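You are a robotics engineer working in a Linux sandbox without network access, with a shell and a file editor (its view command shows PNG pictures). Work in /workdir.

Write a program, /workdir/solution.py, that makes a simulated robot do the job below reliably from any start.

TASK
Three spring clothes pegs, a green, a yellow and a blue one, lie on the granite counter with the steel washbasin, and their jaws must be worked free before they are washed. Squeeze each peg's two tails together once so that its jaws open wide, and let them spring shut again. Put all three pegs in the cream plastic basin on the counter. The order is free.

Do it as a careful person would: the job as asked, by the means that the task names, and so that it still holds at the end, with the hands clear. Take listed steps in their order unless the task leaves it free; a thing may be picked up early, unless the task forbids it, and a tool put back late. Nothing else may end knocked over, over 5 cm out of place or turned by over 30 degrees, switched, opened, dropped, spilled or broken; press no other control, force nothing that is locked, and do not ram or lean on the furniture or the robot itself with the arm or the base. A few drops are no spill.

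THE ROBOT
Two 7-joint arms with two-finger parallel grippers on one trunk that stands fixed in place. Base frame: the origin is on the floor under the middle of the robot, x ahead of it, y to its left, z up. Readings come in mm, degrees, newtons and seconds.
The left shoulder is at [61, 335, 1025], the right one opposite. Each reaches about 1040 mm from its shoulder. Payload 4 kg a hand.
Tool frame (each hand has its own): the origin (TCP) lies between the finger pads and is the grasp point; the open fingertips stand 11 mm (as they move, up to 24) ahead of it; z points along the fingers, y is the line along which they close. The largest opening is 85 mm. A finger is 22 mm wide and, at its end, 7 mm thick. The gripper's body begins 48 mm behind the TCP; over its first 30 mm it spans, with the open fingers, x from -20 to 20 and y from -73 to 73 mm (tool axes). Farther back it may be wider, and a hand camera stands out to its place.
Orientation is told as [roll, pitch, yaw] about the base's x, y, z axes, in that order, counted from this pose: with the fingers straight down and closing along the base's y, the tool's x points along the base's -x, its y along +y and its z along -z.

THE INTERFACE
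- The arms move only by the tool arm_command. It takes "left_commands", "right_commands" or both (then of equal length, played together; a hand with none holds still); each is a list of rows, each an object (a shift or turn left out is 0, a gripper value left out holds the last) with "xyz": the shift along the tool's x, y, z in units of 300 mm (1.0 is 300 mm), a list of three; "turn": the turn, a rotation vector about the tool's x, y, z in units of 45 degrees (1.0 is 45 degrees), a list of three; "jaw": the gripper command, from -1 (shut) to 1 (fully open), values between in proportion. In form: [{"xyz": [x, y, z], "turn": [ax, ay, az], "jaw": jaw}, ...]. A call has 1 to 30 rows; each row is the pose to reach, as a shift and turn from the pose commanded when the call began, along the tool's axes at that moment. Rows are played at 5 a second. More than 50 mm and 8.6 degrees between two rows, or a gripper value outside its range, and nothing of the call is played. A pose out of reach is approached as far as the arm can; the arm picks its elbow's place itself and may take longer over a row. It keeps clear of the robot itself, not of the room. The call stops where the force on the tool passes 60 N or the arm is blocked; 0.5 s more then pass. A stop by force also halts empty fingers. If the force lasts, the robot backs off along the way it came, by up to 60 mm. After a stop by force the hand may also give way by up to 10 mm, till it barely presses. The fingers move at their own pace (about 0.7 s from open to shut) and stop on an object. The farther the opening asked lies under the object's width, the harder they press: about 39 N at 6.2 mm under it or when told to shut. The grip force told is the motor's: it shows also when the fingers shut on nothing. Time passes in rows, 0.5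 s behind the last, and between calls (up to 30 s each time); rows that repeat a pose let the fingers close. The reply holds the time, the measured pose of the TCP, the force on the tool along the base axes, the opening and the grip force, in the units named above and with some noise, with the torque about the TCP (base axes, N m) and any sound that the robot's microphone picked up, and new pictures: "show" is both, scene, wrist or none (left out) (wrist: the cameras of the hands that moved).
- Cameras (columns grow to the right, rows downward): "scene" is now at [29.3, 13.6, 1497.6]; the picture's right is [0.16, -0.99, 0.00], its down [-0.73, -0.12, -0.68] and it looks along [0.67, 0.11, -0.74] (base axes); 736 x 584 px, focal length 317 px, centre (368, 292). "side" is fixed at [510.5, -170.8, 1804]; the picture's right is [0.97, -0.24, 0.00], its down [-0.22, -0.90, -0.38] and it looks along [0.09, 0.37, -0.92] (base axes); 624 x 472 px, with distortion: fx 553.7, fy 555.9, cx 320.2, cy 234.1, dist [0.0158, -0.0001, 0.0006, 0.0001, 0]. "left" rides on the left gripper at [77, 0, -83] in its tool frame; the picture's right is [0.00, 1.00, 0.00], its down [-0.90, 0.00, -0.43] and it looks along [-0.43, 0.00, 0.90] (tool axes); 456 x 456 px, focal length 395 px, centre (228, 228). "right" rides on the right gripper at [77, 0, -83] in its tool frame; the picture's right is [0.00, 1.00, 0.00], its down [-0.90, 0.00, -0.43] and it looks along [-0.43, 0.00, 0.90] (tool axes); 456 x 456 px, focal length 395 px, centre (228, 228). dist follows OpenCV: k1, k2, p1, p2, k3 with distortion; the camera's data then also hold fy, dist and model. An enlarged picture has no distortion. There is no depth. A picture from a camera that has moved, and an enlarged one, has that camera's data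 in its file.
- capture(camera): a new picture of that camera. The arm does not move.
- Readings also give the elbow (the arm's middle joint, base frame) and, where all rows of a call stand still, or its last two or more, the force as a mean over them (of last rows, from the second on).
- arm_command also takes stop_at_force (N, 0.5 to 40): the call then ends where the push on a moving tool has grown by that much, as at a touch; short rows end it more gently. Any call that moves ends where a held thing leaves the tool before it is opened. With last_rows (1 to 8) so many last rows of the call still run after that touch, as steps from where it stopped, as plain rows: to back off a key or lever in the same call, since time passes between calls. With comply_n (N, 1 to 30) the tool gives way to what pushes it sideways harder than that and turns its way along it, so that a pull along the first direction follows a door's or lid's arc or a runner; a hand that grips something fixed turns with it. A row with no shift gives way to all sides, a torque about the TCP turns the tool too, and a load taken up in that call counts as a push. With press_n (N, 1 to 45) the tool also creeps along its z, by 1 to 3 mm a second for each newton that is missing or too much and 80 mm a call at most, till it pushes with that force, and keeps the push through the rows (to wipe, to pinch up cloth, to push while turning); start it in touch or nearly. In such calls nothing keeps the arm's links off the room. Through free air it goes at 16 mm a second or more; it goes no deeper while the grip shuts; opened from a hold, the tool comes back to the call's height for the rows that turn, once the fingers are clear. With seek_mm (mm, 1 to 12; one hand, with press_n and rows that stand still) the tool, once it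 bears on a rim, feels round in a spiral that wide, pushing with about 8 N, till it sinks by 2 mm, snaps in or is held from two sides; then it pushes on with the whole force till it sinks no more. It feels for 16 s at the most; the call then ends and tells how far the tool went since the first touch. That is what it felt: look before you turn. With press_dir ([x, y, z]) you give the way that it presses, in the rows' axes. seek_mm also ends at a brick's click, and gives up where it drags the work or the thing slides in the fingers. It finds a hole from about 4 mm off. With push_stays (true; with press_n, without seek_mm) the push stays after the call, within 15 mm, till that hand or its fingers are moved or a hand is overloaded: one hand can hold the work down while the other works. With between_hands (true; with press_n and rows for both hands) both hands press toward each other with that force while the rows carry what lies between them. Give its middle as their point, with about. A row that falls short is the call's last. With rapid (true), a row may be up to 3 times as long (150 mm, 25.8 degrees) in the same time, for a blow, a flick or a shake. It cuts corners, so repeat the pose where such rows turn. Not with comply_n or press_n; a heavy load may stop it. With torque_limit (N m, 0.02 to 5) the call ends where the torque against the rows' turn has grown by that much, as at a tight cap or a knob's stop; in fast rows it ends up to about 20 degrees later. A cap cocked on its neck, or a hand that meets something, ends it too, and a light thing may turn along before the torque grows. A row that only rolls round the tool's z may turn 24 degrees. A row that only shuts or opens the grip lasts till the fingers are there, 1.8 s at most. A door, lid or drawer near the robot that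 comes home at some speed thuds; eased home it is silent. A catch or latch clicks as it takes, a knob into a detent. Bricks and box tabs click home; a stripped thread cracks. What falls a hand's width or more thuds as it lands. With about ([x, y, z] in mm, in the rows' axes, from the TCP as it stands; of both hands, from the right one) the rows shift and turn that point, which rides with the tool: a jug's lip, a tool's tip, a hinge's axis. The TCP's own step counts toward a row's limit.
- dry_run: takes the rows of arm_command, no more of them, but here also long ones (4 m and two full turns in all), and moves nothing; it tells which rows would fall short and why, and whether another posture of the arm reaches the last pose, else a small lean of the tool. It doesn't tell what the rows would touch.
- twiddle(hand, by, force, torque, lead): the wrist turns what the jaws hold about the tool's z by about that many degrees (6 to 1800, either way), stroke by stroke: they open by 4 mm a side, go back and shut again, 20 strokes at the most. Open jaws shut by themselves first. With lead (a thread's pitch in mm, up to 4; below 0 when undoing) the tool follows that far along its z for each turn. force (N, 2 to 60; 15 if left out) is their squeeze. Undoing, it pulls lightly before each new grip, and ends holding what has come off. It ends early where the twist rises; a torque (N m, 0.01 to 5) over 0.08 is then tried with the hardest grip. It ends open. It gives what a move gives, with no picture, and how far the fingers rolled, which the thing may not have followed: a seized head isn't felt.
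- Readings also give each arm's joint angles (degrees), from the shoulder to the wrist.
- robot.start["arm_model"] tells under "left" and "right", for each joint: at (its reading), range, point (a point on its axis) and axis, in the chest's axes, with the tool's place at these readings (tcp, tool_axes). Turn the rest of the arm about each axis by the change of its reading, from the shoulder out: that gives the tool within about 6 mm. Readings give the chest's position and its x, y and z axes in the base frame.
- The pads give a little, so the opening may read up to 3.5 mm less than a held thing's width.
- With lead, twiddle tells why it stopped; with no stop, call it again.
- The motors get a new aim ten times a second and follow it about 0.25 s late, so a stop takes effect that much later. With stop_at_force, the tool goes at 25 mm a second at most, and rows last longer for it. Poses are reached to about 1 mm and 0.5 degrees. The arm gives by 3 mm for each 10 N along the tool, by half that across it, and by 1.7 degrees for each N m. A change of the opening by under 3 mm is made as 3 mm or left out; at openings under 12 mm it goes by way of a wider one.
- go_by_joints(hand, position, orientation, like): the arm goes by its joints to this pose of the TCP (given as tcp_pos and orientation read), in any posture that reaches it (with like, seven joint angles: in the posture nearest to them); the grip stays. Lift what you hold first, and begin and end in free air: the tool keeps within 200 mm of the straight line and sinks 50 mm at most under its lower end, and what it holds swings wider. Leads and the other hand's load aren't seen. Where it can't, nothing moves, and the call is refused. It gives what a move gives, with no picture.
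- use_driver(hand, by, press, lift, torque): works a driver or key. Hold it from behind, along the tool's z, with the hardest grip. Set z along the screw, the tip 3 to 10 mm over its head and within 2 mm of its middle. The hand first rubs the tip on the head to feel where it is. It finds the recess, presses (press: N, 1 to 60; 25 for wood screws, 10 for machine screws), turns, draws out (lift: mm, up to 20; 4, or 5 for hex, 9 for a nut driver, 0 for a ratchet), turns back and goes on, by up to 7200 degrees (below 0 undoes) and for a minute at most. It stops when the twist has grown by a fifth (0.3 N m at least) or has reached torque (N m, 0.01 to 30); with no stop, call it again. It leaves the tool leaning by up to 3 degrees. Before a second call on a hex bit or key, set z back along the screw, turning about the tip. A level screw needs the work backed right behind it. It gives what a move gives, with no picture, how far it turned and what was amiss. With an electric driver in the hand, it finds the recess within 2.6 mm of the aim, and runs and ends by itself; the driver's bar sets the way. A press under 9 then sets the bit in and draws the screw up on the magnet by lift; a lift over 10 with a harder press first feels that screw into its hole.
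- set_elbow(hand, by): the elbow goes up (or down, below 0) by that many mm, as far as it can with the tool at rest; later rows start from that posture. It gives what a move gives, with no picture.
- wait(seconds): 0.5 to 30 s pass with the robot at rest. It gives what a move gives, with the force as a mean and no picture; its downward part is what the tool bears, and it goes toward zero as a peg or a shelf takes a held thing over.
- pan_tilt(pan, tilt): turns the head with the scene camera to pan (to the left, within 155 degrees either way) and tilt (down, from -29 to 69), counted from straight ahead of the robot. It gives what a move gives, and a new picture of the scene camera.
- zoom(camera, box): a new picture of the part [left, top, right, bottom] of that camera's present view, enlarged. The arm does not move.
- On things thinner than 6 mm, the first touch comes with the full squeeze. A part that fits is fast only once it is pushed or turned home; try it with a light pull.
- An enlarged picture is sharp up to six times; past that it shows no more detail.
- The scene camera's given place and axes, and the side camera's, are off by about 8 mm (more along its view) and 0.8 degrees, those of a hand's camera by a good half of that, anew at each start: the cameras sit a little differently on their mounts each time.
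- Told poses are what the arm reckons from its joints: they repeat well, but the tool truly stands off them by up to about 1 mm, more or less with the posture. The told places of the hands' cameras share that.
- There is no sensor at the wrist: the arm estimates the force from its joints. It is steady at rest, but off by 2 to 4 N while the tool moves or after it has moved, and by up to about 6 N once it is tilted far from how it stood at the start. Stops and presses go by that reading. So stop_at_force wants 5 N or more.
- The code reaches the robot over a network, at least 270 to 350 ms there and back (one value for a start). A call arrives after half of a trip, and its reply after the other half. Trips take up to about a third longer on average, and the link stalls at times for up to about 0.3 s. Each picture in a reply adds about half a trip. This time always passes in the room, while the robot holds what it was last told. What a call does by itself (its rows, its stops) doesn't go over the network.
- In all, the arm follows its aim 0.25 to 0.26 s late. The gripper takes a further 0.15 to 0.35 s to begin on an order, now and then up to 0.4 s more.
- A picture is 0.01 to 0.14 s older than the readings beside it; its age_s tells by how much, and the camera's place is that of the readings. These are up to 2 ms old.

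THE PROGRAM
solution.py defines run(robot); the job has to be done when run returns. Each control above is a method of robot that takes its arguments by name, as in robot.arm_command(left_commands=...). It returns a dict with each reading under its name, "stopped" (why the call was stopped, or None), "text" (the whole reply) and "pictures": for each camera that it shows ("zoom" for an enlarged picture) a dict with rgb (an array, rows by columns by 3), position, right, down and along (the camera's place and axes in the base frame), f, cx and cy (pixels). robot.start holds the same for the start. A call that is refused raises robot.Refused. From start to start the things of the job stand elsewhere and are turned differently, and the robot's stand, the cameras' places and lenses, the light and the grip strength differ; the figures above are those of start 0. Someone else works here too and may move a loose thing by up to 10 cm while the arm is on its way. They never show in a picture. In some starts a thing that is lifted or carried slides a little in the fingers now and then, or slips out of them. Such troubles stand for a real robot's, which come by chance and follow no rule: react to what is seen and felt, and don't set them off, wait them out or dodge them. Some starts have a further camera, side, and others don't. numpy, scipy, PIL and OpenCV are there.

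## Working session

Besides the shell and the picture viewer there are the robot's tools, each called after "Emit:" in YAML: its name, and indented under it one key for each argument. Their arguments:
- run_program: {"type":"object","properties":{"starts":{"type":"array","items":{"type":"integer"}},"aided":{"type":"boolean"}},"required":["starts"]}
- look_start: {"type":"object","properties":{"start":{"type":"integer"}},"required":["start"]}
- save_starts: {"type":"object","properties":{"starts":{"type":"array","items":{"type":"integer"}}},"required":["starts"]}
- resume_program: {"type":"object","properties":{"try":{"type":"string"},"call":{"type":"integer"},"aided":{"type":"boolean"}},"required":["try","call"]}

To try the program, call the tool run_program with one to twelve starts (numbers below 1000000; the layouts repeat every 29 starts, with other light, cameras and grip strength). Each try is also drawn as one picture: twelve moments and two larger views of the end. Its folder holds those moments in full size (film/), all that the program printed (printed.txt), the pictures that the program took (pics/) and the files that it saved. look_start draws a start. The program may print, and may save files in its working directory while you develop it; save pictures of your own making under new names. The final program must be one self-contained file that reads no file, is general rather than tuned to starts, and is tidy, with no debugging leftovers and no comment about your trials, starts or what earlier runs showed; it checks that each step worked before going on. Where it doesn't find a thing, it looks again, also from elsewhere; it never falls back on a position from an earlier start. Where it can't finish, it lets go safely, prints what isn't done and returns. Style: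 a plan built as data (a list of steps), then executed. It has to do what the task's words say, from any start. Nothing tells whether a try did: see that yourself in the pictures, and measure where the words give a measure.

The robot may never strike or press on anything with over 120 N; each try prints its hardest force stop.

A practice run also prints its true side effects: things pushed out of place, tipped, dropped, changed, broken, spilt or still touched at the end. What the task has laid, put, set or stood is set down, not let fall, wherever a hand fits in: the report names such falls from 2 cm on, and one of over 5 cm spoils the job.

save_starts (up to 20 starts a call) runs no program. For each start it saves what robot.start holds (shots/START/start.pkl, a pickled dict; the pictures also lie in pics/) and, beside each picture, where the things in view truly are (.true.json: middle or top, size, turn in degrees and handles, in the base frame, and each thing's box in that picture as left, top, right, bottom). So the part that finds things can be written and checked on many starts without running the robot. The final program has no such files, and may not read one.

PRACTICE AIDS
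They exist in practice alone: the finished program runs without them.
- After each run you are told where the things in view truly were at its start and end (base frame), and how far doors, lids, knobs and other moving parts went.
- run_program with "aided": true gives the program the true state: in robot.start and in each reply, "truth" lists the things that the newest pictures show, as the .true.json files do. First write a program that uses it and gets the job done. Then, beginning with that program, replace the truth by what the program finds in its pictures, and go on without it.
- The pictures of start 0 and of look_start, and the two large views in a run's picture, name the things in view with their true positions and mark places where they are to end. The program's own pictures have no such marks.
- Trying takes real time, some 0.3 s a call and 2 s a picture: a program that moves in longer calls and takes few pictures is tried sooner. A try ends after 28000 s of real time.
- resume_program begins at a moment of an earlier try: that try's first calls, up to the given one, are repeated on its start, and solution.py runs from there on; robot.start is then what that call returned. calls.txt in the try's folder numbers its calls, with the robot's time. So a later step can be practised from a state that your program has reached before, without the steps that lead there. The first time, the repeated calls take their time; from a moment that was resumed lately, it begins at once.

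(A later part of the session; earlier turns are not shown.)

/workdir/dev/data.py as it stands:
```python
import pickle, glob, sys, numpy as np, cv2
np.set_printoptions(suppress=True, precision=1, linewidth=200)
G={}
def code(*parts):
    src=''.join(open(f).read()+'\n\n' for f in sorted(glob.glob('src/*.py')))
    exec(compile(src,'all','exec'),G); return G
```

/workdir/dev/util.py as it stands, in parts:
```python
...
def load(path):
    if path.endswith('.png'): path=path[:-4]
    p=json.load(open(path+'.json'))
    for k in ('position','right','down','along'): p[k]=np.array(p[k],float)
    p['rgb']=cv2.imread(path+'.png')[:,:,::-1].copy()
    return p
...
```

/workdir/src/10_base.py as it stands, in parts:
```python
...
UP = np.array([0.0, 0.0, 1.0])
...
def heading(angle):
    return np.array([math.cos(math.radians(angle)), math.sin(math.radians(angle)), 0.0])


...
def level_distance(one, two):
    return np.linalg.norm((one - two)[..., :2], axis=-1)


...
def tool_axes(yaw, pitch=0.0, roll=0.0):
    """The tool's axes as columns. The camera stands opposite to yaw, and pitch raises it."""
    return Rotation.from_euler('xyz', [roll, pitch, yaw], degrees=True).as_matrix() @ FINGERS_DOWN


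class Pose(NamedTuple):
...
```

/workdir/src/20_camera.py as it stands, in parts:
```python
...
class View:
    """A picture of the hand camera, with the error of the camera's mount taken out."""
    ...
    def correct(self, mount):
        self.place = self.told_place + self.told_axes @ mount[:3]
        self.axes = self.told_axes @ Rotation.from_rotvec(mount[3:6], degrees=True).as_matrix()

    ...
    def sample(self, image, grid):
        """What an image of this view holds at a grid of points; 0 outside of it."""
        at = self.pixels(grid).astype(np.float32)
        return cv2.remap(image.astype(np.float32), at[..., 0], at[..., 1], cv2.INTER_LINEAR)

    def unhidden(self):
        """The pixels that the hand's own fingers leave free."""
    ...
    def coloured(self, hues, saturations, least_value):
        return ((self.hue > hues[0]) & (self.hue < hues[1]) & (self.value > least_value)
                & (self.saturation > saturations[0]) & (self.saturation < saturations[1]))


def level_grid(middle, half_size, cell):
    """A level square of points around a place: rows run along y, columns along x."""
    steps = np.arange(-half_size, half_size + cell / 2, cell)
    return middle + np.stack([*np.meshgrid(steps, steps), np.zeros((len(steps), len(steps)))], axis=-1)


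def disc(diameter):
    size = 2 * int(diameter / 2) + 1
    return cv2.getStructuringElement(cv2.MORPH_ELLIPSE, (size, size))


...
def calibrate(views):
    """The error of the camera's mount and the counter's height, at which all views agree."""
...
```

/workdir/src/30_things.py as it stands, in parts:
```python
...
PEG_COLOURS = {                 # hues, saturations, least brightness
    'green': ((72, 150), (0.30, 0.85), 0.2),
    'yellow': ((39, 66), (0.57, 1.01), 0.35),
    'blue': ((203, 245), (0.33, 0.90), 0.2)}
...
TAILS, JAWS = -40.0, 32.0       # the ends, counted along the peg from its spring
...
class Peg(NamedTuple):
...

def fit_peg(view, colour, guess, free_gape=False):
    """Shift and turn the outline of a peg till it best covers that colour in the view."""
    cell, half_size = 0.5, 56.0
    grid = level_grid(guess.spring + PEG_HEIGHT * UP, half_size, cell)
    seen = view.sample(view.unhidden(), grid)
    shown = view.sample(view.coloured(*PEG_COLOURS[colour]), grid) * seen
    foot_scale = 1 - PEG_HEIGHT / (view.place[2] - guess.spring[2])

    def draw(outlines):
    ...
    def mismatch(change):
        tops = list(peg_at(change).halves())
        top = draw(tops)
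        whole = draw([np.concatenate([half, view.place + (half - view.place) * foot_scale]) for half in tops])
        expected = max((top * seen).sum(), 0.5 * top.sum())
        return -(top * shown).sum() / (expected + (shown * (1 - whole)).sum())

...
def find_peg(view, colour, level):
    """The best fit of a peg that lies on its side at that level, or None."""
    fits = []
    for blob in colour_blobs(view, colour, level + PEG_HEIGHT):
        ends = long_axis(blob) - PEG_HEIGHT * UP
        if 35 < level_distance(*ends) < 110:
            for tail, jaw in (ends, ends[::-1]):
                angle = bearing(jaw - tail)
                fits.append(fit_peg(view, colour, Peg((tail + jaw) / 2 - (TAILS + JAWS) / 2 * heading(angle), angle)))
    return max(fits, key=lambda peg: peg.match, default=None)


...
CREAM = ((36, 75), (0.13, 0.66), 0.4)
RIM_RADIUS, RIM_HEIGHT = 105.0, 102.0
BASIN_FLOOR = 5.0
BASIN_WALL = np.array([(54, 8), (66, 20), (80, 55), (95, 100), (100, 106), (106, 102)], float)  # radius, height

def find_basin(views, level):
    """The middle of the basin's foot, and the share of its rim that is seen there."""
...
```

View /workdir/v/a.png

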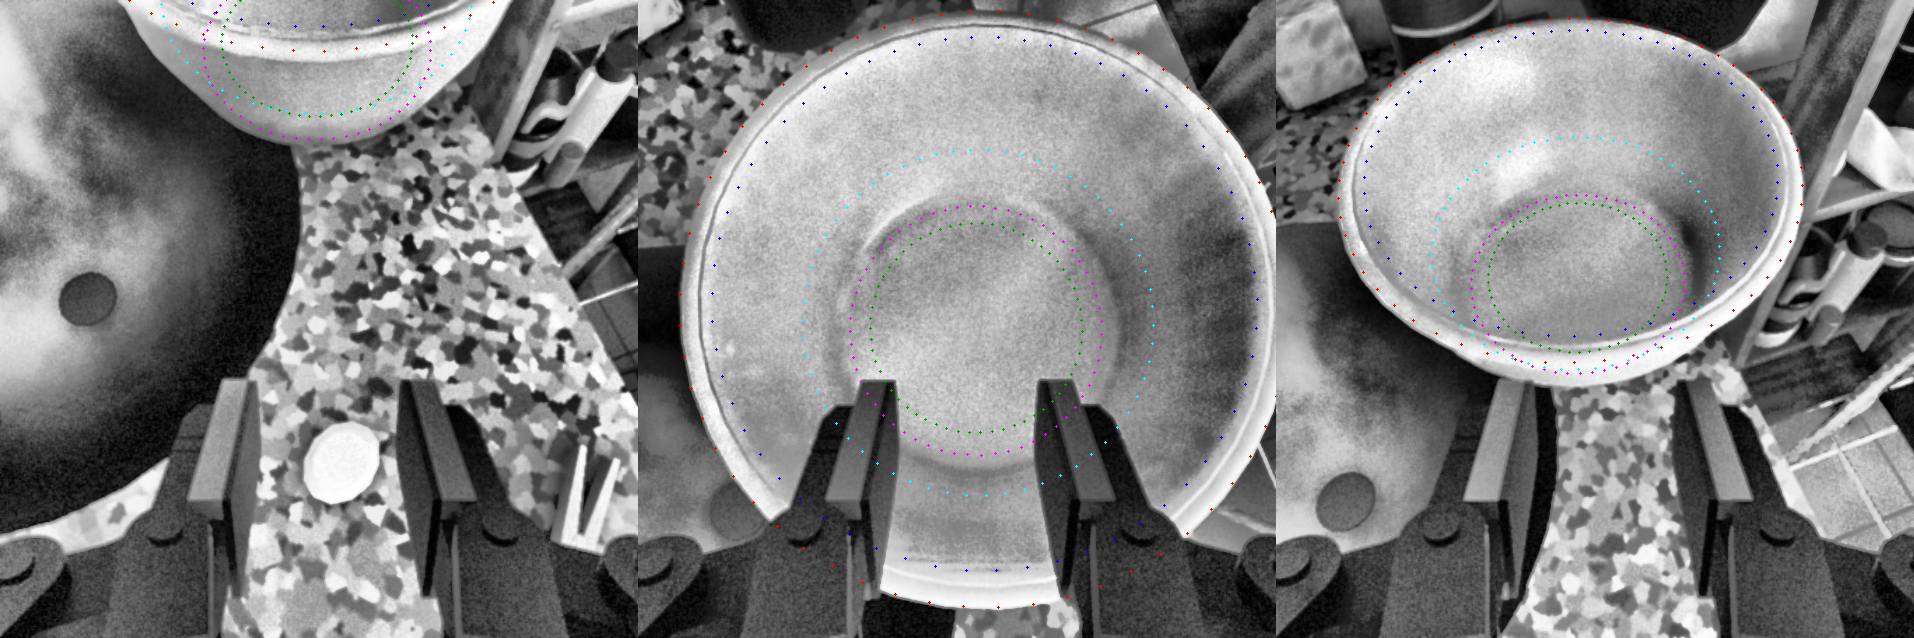

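```bash
cd /workdir; python3 - <<'EOF'
s=open('src/30_things.py').read()
s=s.replace("RIM_RADIUS, RIM_HEIGHT = 105.0, 102.0","RIM_RADIUS, RIM_HEIGHT = 111.7, 106.0")
s=s.replace("BASIN_WALL = np.array([(54, 8), (66, 20), (80, 55), (95, 100), (100, 106), (106, 102)], float)  # radius, height",
"BASIN_WALL = np.array([(68, 8), (74, 16), (84, 50), (99, 98), (103, 107), (113, 104)], float)  # radius, height")
s=s.replace("def fit_peg(view, colour, guess, free_gape=False):","def fit_peg(view, colour, guess, free_gape=False, least_seen=0.5):")
s=s.replace("0.5 * top.sum())","least_seen * top.sum())")
s=s.replace("""                fits.append(fit_peg(view, colour, Peg((tail + jaw) / 2 - (TAILS + JAWS) / 2 * heading(angle), angle)))""",
"""                guess = Peg((tail + jaw) / 2 - (TAILS + JAWS) / 2 * heading(angle), angle)
                fits.append(fit_peg(view, colour, guess, least_seen=1.0))""")
open('src/30_things.py','w').write(s)
EOF
cat > src/40_counter.py <<'EOF'


# ---------------------------------------------------------------- the counter and its clutter

def bare_counter(view, level):
    """The pixels that show granite, told by its colour once the speckles are evened out."""
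    scale = view.focal / (view.place[2] - level)
    even = cv2.medianBlur(view.rgb, len(disc(17 * scale)))
    hue, saturation, value = cv2.split(cv2.cvtColor(even.astype(np.float32) / 255, cv2.COLOR_RGB2HSV))
    grey = cv2.GaussianBlur(view.value, (0, 0), scale)
    steps = np.hypot(*np.gradient(np.log(grey + 0.05))) * scale
    speckled = (cv2.medianBlur(np.uint8(255 * (steps > 0.05)), len(disc(21 * scale))) > 0) & view.unhidden()
    usual = speckled & (hue < 40) & (saturation > 0.25)
    if usual.sum() < 500:
        return usual
    return ((abs(hue - np.median(hue[usual])) < 7.5) & (saturation > 0.62 * np.median(saturation[usual]))
            & (value > 0.15) & view.unhidden())


class Counter:
    """Where the granite is, and how high the things that stand on it can be."""
    CELL = 2.0

    def __init__(self, views, level, basin):
        self.level = level
        middle = np.mean([view.place for view in views], axis=0) * (1, 1, 0) + level * UP
        self.grid = level_grid(middle, 400, self.CELL)
        granite, clear = [], []
        for view in views:
            granite.append(bare_counter(view, level))
            dark = cv2.morphologyEx(np.uint8(view.value < 0.25), cv2.MORPH_OPEN, disc(15)) > 0
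            pegs = np.any([view.coloured(*colour) for colour in PEG_COLOURS.values()], axis=0)
            thin = cv2.dilate(np.uint8(pegs), disc(11)) & ~cv2.dilate(cv2.erode(np.uint8(pegs), disc(19)), disc(41))
            clear.append((granite[-1] | dark | (thin > 0)) & view.unhidden())
        self.granite = largest_patch(self._any_view(views, granite, 0))
        sink = convex(largest_patch(self._any_view(views, [(view.value < 0.25) & view.unhidden() for view in views], 0)
                                    & convex(self.granite) & ~self.granite))
        self.top = convex(self.granite) & ~sink
        standing = ndimage.binary_erosion(self.top, iterations=3) & (level_distance(self.grid, basin) > RIM_RADIUS)
        standing = ndimage.binary_opening(standing & ~self._any_view(views, clear, 0), disc(7))
        layers = []
        for height in range(8, 200, 8):
            layers.append(self.grid[standing & ~ndimage.binary_erosion(standing)] + height * UP)
            standing &= ~self._any_view(views, clear, height + 4)
        self.clutter = np.concatenate(layers)

    def _any_view(self, views, masks, height):
        return np.any([view.sample(mask, self.grid + height * UP) > 0.5 for view, mask in zip(views, masks)], axis=0)


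def largest_patch(mask):
    labels, count = ndimage.label(ndimage.binary_opening(mask, iterations=2))
    return labels == 1 + np.argmax(np.bincount(labels.ravel(), minlength=2)[1:])


def convex(mask):
    filled = np.zeros(mask.shape, np.uint8)
    if mask.any():
        cv2.fillConvexPoly(filled, cv2.convexHull(cv2.findNonZero(np.uint8(mask))), 1)
    return filled > 0
EOF
cat > dev/t3.py <<'EOF'
import sys,time; sys.path.insert(0,'dev')
from data import *
g=code(); globals().update(g)
ims=[]
for f in sorted(glob.glob('runs/00[56]*/log.pkl'))[:6]:
    L=pickle.load(open(f,'rb'))
    V=[View(l[1],Pose(l[2],tool_axes(*l[3])),l[4],np.zeros(6)) for l in L]
    mount,level=calibrate(V[:5])
    for v in V: v.correct(mount)
    b,s=find_basin(V[5:6],level); b2,s2=find_basin(V[2:3],level)
    t=time.time(); W=V[:4]+V[5:6]; C=Counter(W,level,b); print(f,b,s,b2,s2,len(C.clutter),time.time()-t)
    im=np.zeros(C.grid.shape,np.float32); n=np.zeros(C.grid.shape[:2],np.float32)
    for v in W[1:3]+W[4:]:
        w=v.sample(v.unhidden(),C.grid); im+=v.sample(v.rgb,C.grid)*w[...,None]; n+=w
    im=(im/np.maximum(n,1e-3)[...,None]).astype(np.uint8)
    im[C.top&~ndimage.binary_erosion(C.top)]=(0,255,255)
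    im[C.granite&~ndimage.binary_erosion(C.granite)]=(255,0,255)
    for p in C.clutter[np.argsort(C.clutter[:,2])]:
        i=((p-C.grid[0,0])/2).round().astype(int); im[i[1],i[0]]=cv2.applyColorMap(np.uint8([[min(255,(p[2]-level)*1.3)]]),cv2.COLORMAP_JET)[0,0,::-1]
    ims.append(cv2.resize(im[50:390,130:360].transpose(1,0,2)[::-1,::-1],None,fx=1.8,fy=1.8,interpolation=cv2.INTER_NEAREST))
cv2.imwrite('v/a.png',np.vstack([np.hstack(ims[:3]),np.hstack(ims[3:])])[:,:,::-1])
EOF
python3 dev/t3.py
```

```text
runs/005_start40/log.pkl [814.6  11.8 860.2] 0.7833333333333333 [802.3  28.1 860.2] 0.11666666666666667 17963 0.9981715679168701
runs/006_start11/log.pkl [815.8  12.1 859.8] 1.0 [804.4  30.9 859.8] 0.13333333333333333 10805 1.1444768905639648
runs/006_start13/log.pkl [764.3  12.2 859.2] 0.9166666666666666 [760.9  18.6 859.2] 0.20833333333333334 8411 1.16103196144104
runs/006_start15/log.pkl [814.1  12.2 860.1] 0.975 [806.2  27.5 860.1] 0.125 22410 1.0703959465026855
runs/006_start4/log.pkl [813.5  11.6 860.9] 1.0 [802.9  30.2 860.9] 0.13333333333333333 15003 1.0467078685760498
runs/006_start6/log.pkl [814.7  12.1 859.7] 0.85 [802.5  32.3 859.7] 0.125 9268 1.0875024795532227
```

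View /workdir/v/a.png

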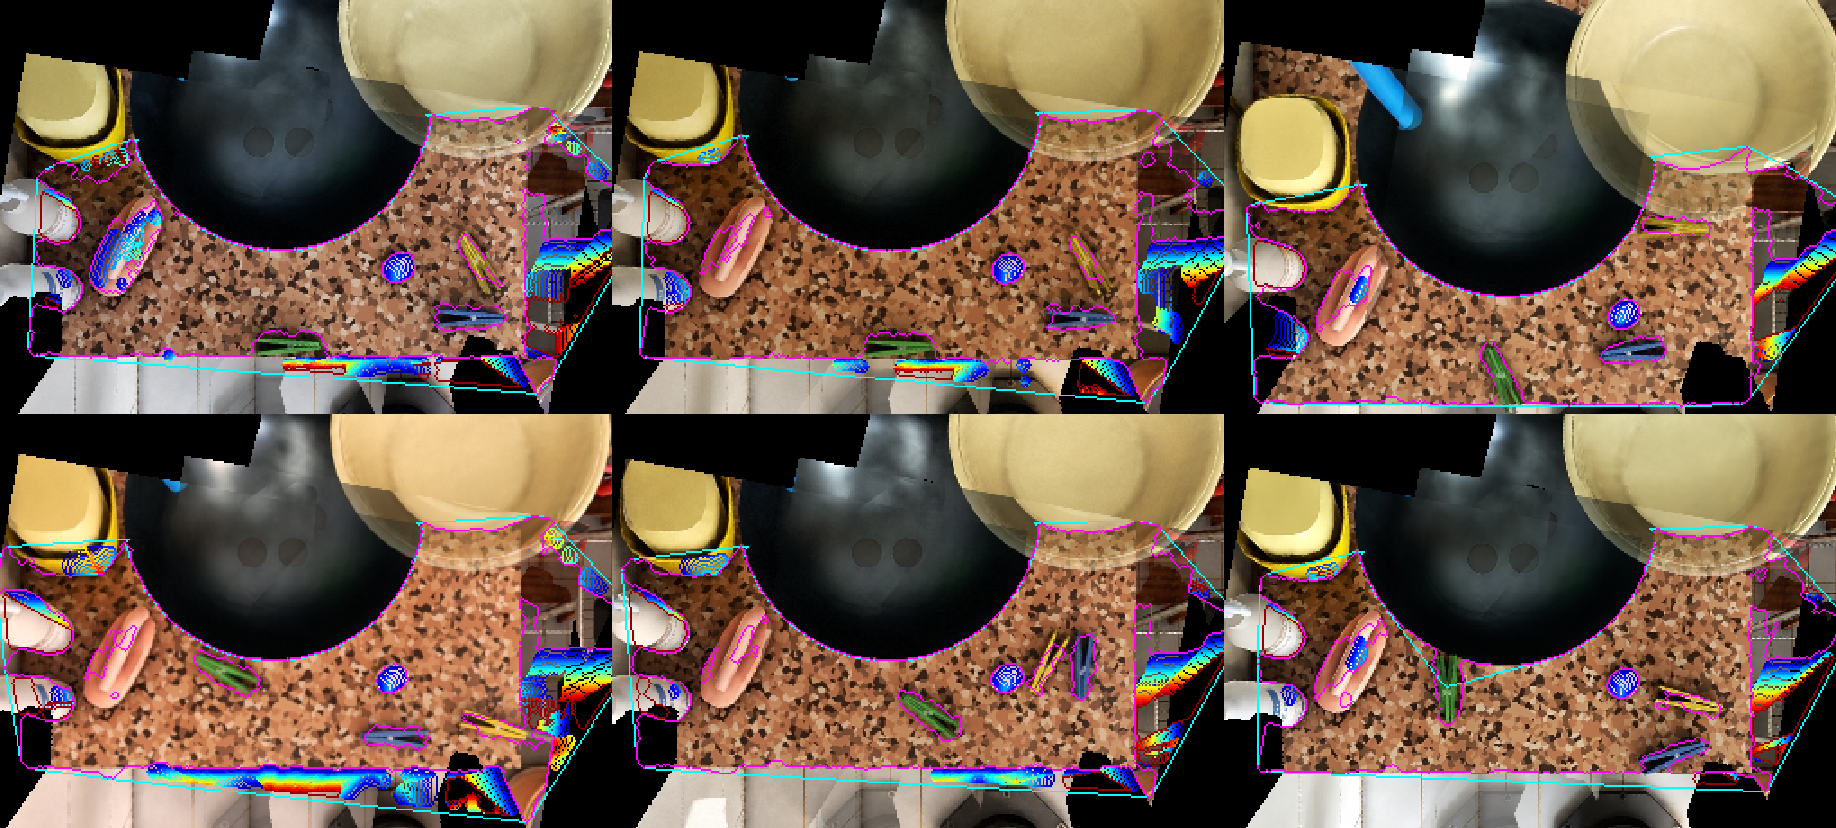

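```bash
cd /workdir; ls; wc -l src/*.py
```

```text
dev
pics
runs
shots
solution.py
src
start0
v
  165 src/10_base.py
  109 src/20_camera.py
  151 src/30_things.py
   60 src/40_counter.py
  485 total
```

```bash
cd /workdir; cat src/10_base.py src/20_camera.py
```

```text
"""Squeeze each of three clothes pegs open once, then lay it in the cream basin.

The left arm does the job and sees with its own camera, which it first calibrates on the
speckled counter. Lengths are in mm, angles in degrees, places in the robot's base frame.
"""
import itertools
import math
from typing import NamedTuple

import cv2
import numpy as np
from scipy import ndimage, optimize
from scipy.spatial.transform import Rotation

UP = np.array([0.0, 0.0, 1.0])


class Trouble(Exception):
    """A step did not work."""


def heading(angle):
    return np.array([math.cos(math.radians(angle)), math.sin(math.radians(angle)), 0.0])


def bearing(vector):
    return math.degrees(math.atan2(vector[1], vector[0]))


def level_distance(one, two):
    return np.linalg.norm((one - two)[..., :2], axis=-1)


def angle_about(axis, start, end):
    return math.degrees(math.atan2(np.cross(start, end) @ axis, start @ end))


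# ---------------------------------------------------------------- the arm and its hand

UPPER_ARM, FOREARM, WRIST = 420.8, 314.3, 309.5
REACH = 729.0                                   # shoulder to wrist, with the elbow nearly straight
WRIST_LIMITS = np.array([150.0, 108.0, 160.0])  # the last three joints, short of their ends
FULL_OPENING = 85.0
FINGERTIP = 24.0                                # how far nearly shut fingertips stand ahead of the TCP
HALF_FINGER = 11.0
CAMERA = np.array([77.0, 0.0, -83.0])
FINGERS_DOWN = np.diag([-1.0, 1.0, -1.0])


def tool_axes(yaw, pitch=0.0, roll=0.0):
    """The tool's axes as columns. The camera stands opposite to yaw, and pitch raises it."""
    return Rotation.from_euler('xyz', [roll, pitch, yaw], degrees=True).as_matrix() @ FINGERS_DOWN


class Pose(NamedTuple):
    tcp: np.ndarray
    axes: np.ndarray

    @property
    def wrist(self):
        return self.backed(WRIST).tcp

    def shifted(self, by):
        return Pose(self.tcp + by, self.axes)

    def backed(self, by):
        return self.shifted(-by * self.axes[:, 2])

    def at_height(self, z):
        return self.shifted((z - self.tcp[2]) * UP)

    def turn_to(self, other):
        return Rotation.from_matrix(self.axes.T @ other.axes).as_rotvec(degrees=True)


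def looking_from(place, yaw, pitch):
    axes = tool_axes(yaw, pitch)
    return Pose(np.asarray(place, float) - axes @ CAMERA, axes)


def hand_blocks(opening):
    """One half of the hand as blocks in tool axes: x from, x to, y from, y to, z of the front."""
    gap = opening / 2
    return np.array([
        (-HALF_FINGER, HALF_FINGER, gap, gap + 7.5, FINGERTIP),     # pad
        (-HALF_FINGER, HALF_FINGER, gap, gap + 13.5, 18),           # finger
        (-14, 14, gap, gap + 35, -17), (-20, 20, gap + 2, gap + 43, -35),   # links
        (-20, 20, -1, 68, -52),                                     # knuckle
        (-38, 38, -1, 38, -102),                                    # body
        (-59, 0, -1, 19, -83),                                      # plug
        (0, 97, -1, 20, -84), (0, 76, -1, 47, -140)], float)        # camera, wrist housing


def clearance(pose, opening, points):
    """How near the hand comes to the points when it goes to the pose along its fingers."""
    if not len(points):
        return math.inf
    x, y, z = ((points - pose.tcp) @ pose.axes).T[:, :, None]
    x_from, x_to, y_from, y_to, front = hand_blocks(opening).T
    outside = np.stack([np.maximum(x_from - x, x - x_to), np.maximum(y_from - abs(y), abs(y) - y_to), z - front])
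    return (np.linalg.norm(np.maximum(outside, 0), axis=0) + np.minimum(outside.max(axis=0), 0)).min()


class Arm:
    def __init__(self, robot, side):
        self.robot, self.side = robot, side
        self.shoulder = np.add(robot.start['chest position'], robot.start['arm_model'][side]['point'][1])
        self._read(robot.start)

    def _read(self, reply):
        roll, pitch, yaw = reply[self.side + '_orientation']
        self.pose = Pose(np.array(reply[self.side + '_tcp_pos'], float), tool_axes(yaw, pitch, roll))
        self.opening = reply[self.side + '_gripper_width']
        return reply['stopped']

    def _play(self, rows, **options):
        return self._read(self.robot.arm_command(**{self.side + '_commands': rows}, **options))

    def spare_reach(self, pose):
        return REACH - np.linalg.norm(pose.wrist - self.shoulder)

    def posture(self, pose):
        """The left arm's joint angles at this pose, with the elbow straight over the arm."""
        line = pose.wrist - self.shoulder
        length, side = min(np.linalg.norm(line), REACH), heading(bearing(line) + 90)
        rise = math.acos((UPPER_ARM ** 2 + length ** 2 - FOREARM ** 2) / (2 * UPPER_ARM * length))
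        upper = Rotation.from_rotvec(-rise * side).apply(line / np.linalg.norm(line))
        fore = line - UPPER_ARM * upper
        fore /= np.linalg.norm(fore)
        fingers = pose.axes[:, 2]
        hinge = np.cross(fore, fingers)
        hinge /= np.linalg.norm(hinge)
        return [-bearing(line), angle_about(side, UP, upper), 0.0, angle_about(side, upper, fore),
                angle_about(fore, side, hinge), angle_about(hinge, fore, fingers),
                angle_about(fingers, hinge, -pose.axes[:, 1])]

    def reaches(self, pose):
        return self.spare_reach(pose) >= 0 and (np.abs(self.posture(pose)[4:]) <= WRIST_LIMITS).all()

    def drawn_in(self, pose, spare):
        """The pose, brought level toward the shoulder till it leaves so much reach to spare."""
        while self.spare_reach(pose) < spare:
            pose = pose.shifted(5 * heading(bearing(self.shoulder - pose.wrist)))
        return pose

    def swing(self, goal):
        """A free move by the joints, which also puts the elbow back over the arm."""
        roll, pitch, yaw = Rotation.from_matrix(goal.axes @ FINGERS_DOWN).as_euler('xyz', degrees=True)
        return self._read(self.robot.go_by_joints(
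            hand=self.side, position=list(goal.tcp), orientation=[roll, pitch, yaw], like=self.posture(goal)))

    def move(self, goal, step=35.0, **options):
        """A straight move in rows of about `step` mm. Gives the reason if the arm was stopped."""
        shift, turn = (goal.tcp - self.pose.tcp) @ self.pose.axes, self.pose.turn_to(goal)
        count = max(1, math.ceil(np.linalg.norm(shift) / step), math.ceil(np.linalg.norm(turn) / 7.5))
        count = min(count, 27)
        parts = np.concatenate([[0.4], np.arange(1, count), [count - 0.4, count, count]]) / count
        return self._play([{'xyz': list(shift * part / 300), 'turn': list(turn * part / 45)} for part in parts],
                          **options)

    def set_opening(self, opening):
        """Drive the fingers to an opening, or against what they hold."""
        for _ in range(4):
            if not self._play([{'jaw': 2 * opening / FULL_OPENING - 1}] * 4):
                break


# ---------------------------------------------------------------- the hand camera

class View:
    """A picture of the hand camera, with the error of the camera's mount taken out."""

    def __init__(self, picture, pose, opening, mount):
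        self.rgb, self.pose, self.opening = picture['rgb'], pose, opening
        self.focal, self.middle = picture['f'], np.array([picture['cx'], picture['cy']]) - 0.5
        self.told_place = np.array(picture['position'])
        self.told_axes = np.stack([picture['right'], picture['down'], picture['along']], axis=1)
        self.correct(mount)
        smooth = cv2.GaussianBlur(self.rgb.astype(np.float32) / 255, (0, 0), 0.7)
        self.hue, self.saturation, self.value = cv2.split(cv2.cvtColor(smooth, cv2.COLOR_RGB2HSV))

    def correct(self, mount):
        self.place = self.told_place + self.told_axes @ mount[:3]
        self.axes = self.told_axes @ Rotation.from_rotvec(mount[3:6], degrees=True).as_matrix()

    def pixels(self, points):
        local = (points - self.place) @ self.axes
        return self.middle + self.focal * local[..., :2] / np.maximum(local[..., 2:], 1.0)

    def rays(self, pixels):
        flat = (np.asarray(pixels, float) - self.middle) / self.focal
        return np.concatenate([flat, np.ones_like(flat[..., :1])], axis=-1) @ self.axes.T

    def on_level(self, pixels, z):
        rays = self.rays(pixels)
        return self.place + rays * (z - self.place[2]) / np.minimum(rays[..., 2:], -0.05)

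    def sample(self, image, grid):
        """What an image of this view holds at a grid of points; 0 outside of it."""
        at = self.pixels(grid).astype(np.float32)
        return cv2.remap(image.astype(np.float32), at[..., 0], at[..., 1], cv2.INTER_LINEAR)

    def unhidden(self):
        """The pixels that the hand's own fingers leave free."""
        free = np.ones(self.hue.shape, np.uint8)
        for (x_from, x_to, y_from, y_to, front), side in itertools.product(hand_blocks(self.opening)[:5], (1, -1)):
            corners = np.array(list(itertools.product((x_from, x_to), (y_from * side, y_to * side), (front, -60))))
            outline = cv2.convexHull(self.pixels(self.pose.tcp + corners @ self.pose.axes.T).astype(np.int32))
            cv2.fillConvexPoly(free, outline, 0)
        return ndimage.binary_erosion(free, iterations=3)

    def coloured(self, hues, saturations, least_value):
        return ((self.hue > hues[0]) & (self.hue < hues[1]) & (self.value > least_value)
                & (self.saturation > saturations[0]) & (self.saturation < saturations[1]))


def level_grid(middle, half_size, cell):
    """A level square of points around a place: rows run along y, columns along x."""
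    steps = np.arange(-half_size, half_size + cell / 2, cell)
    return middle + np.stack([*np.meshgrid(steps, steps), np.zeros((len(steps), len(steps)))], axis=-1)


def disc(diameter):
    size = 2 * int(diameter / 2) + 1
    return cv2.getStructuringElement(cv2.MORPH_ELLIPSE, (size, size))


def match_speckles(views):
    """For each two views, the pixels of the features that both show."""
    sift = cv2.SIFT_create(1200, enable_precise_upscale=True)
    features = []
    for view in views:
        grey = cv2.cvtColor(view.rgb, cv2.COLOR_RGB2GRAY)
        points, marks = sift.detectAndCompute(grey, view.unhidden().astype(np.uint8))
        if len(points) > 10:
            features.append((view, np.array([point.pt for point in points]), marks))
    pairs = []
    for (one, pixels_one, marks_one), (two, pixels_two, marks_two) in itertools.combinations(features, 2):
        found = cv2.BFMatcher().knnMatch(marks_one, marks_two, k=2)
        good = [(best.queryIdx, best.trainIdx) for best, other in found if best.distance < 0.7 * other.distance]
        if len(good) >= 10:
            first, second = np.array(good).T
            pairs.append((one, two, pixels_one[first], pixels_two[second]))
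    return pairs


def calibrate(views):
    """The error of the camera's mount and the counter's height, at which all views agree."""
    pairs = match_speckles(views)
    if not pairs:
        raise Trouble('the hand camera finds no speckled counter')

    def misses(z):
        return np.concatenate([(one.on_level(pixels_one, z) - two.on_level(pixels_two, z))[:, :2]
                               for one, two, pixels_one, pixels_two in pairs])

    def agreeing(z, limit):
        return np.linalg.norm(misses(z), axis=1) < limit

    def errors(guess, kept):
        for view in views:
            view.correct(guess[:6])
        return np.concatenate([misses(guess[6])[kept].ravel(), guess[:6] * [0.2, 0.2, 0.2, 2, 2, 2]])

    lowest = min(view.place[2] for view in views)
    level = max(lowest - np.arange(100, 700, 5), key=lambda z: agreeing(z, 6.0).sum())
    guess = np.array([0, 0, 0, 0, 0, 0, level], float)
    for limit in (30.0, 4.0, 1.5):
        kept = agreeing(guess[6], limit)
        guess = optimize.least_squares(errors, guess, args=(kept,), loss='soft_l1', f_scale=0.5).x
        errors(guess, kept)
    if kept.sum() < 150:
        raise Trouble('the views of the counter do not agree')
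    return guess[:6], guess[6]
```

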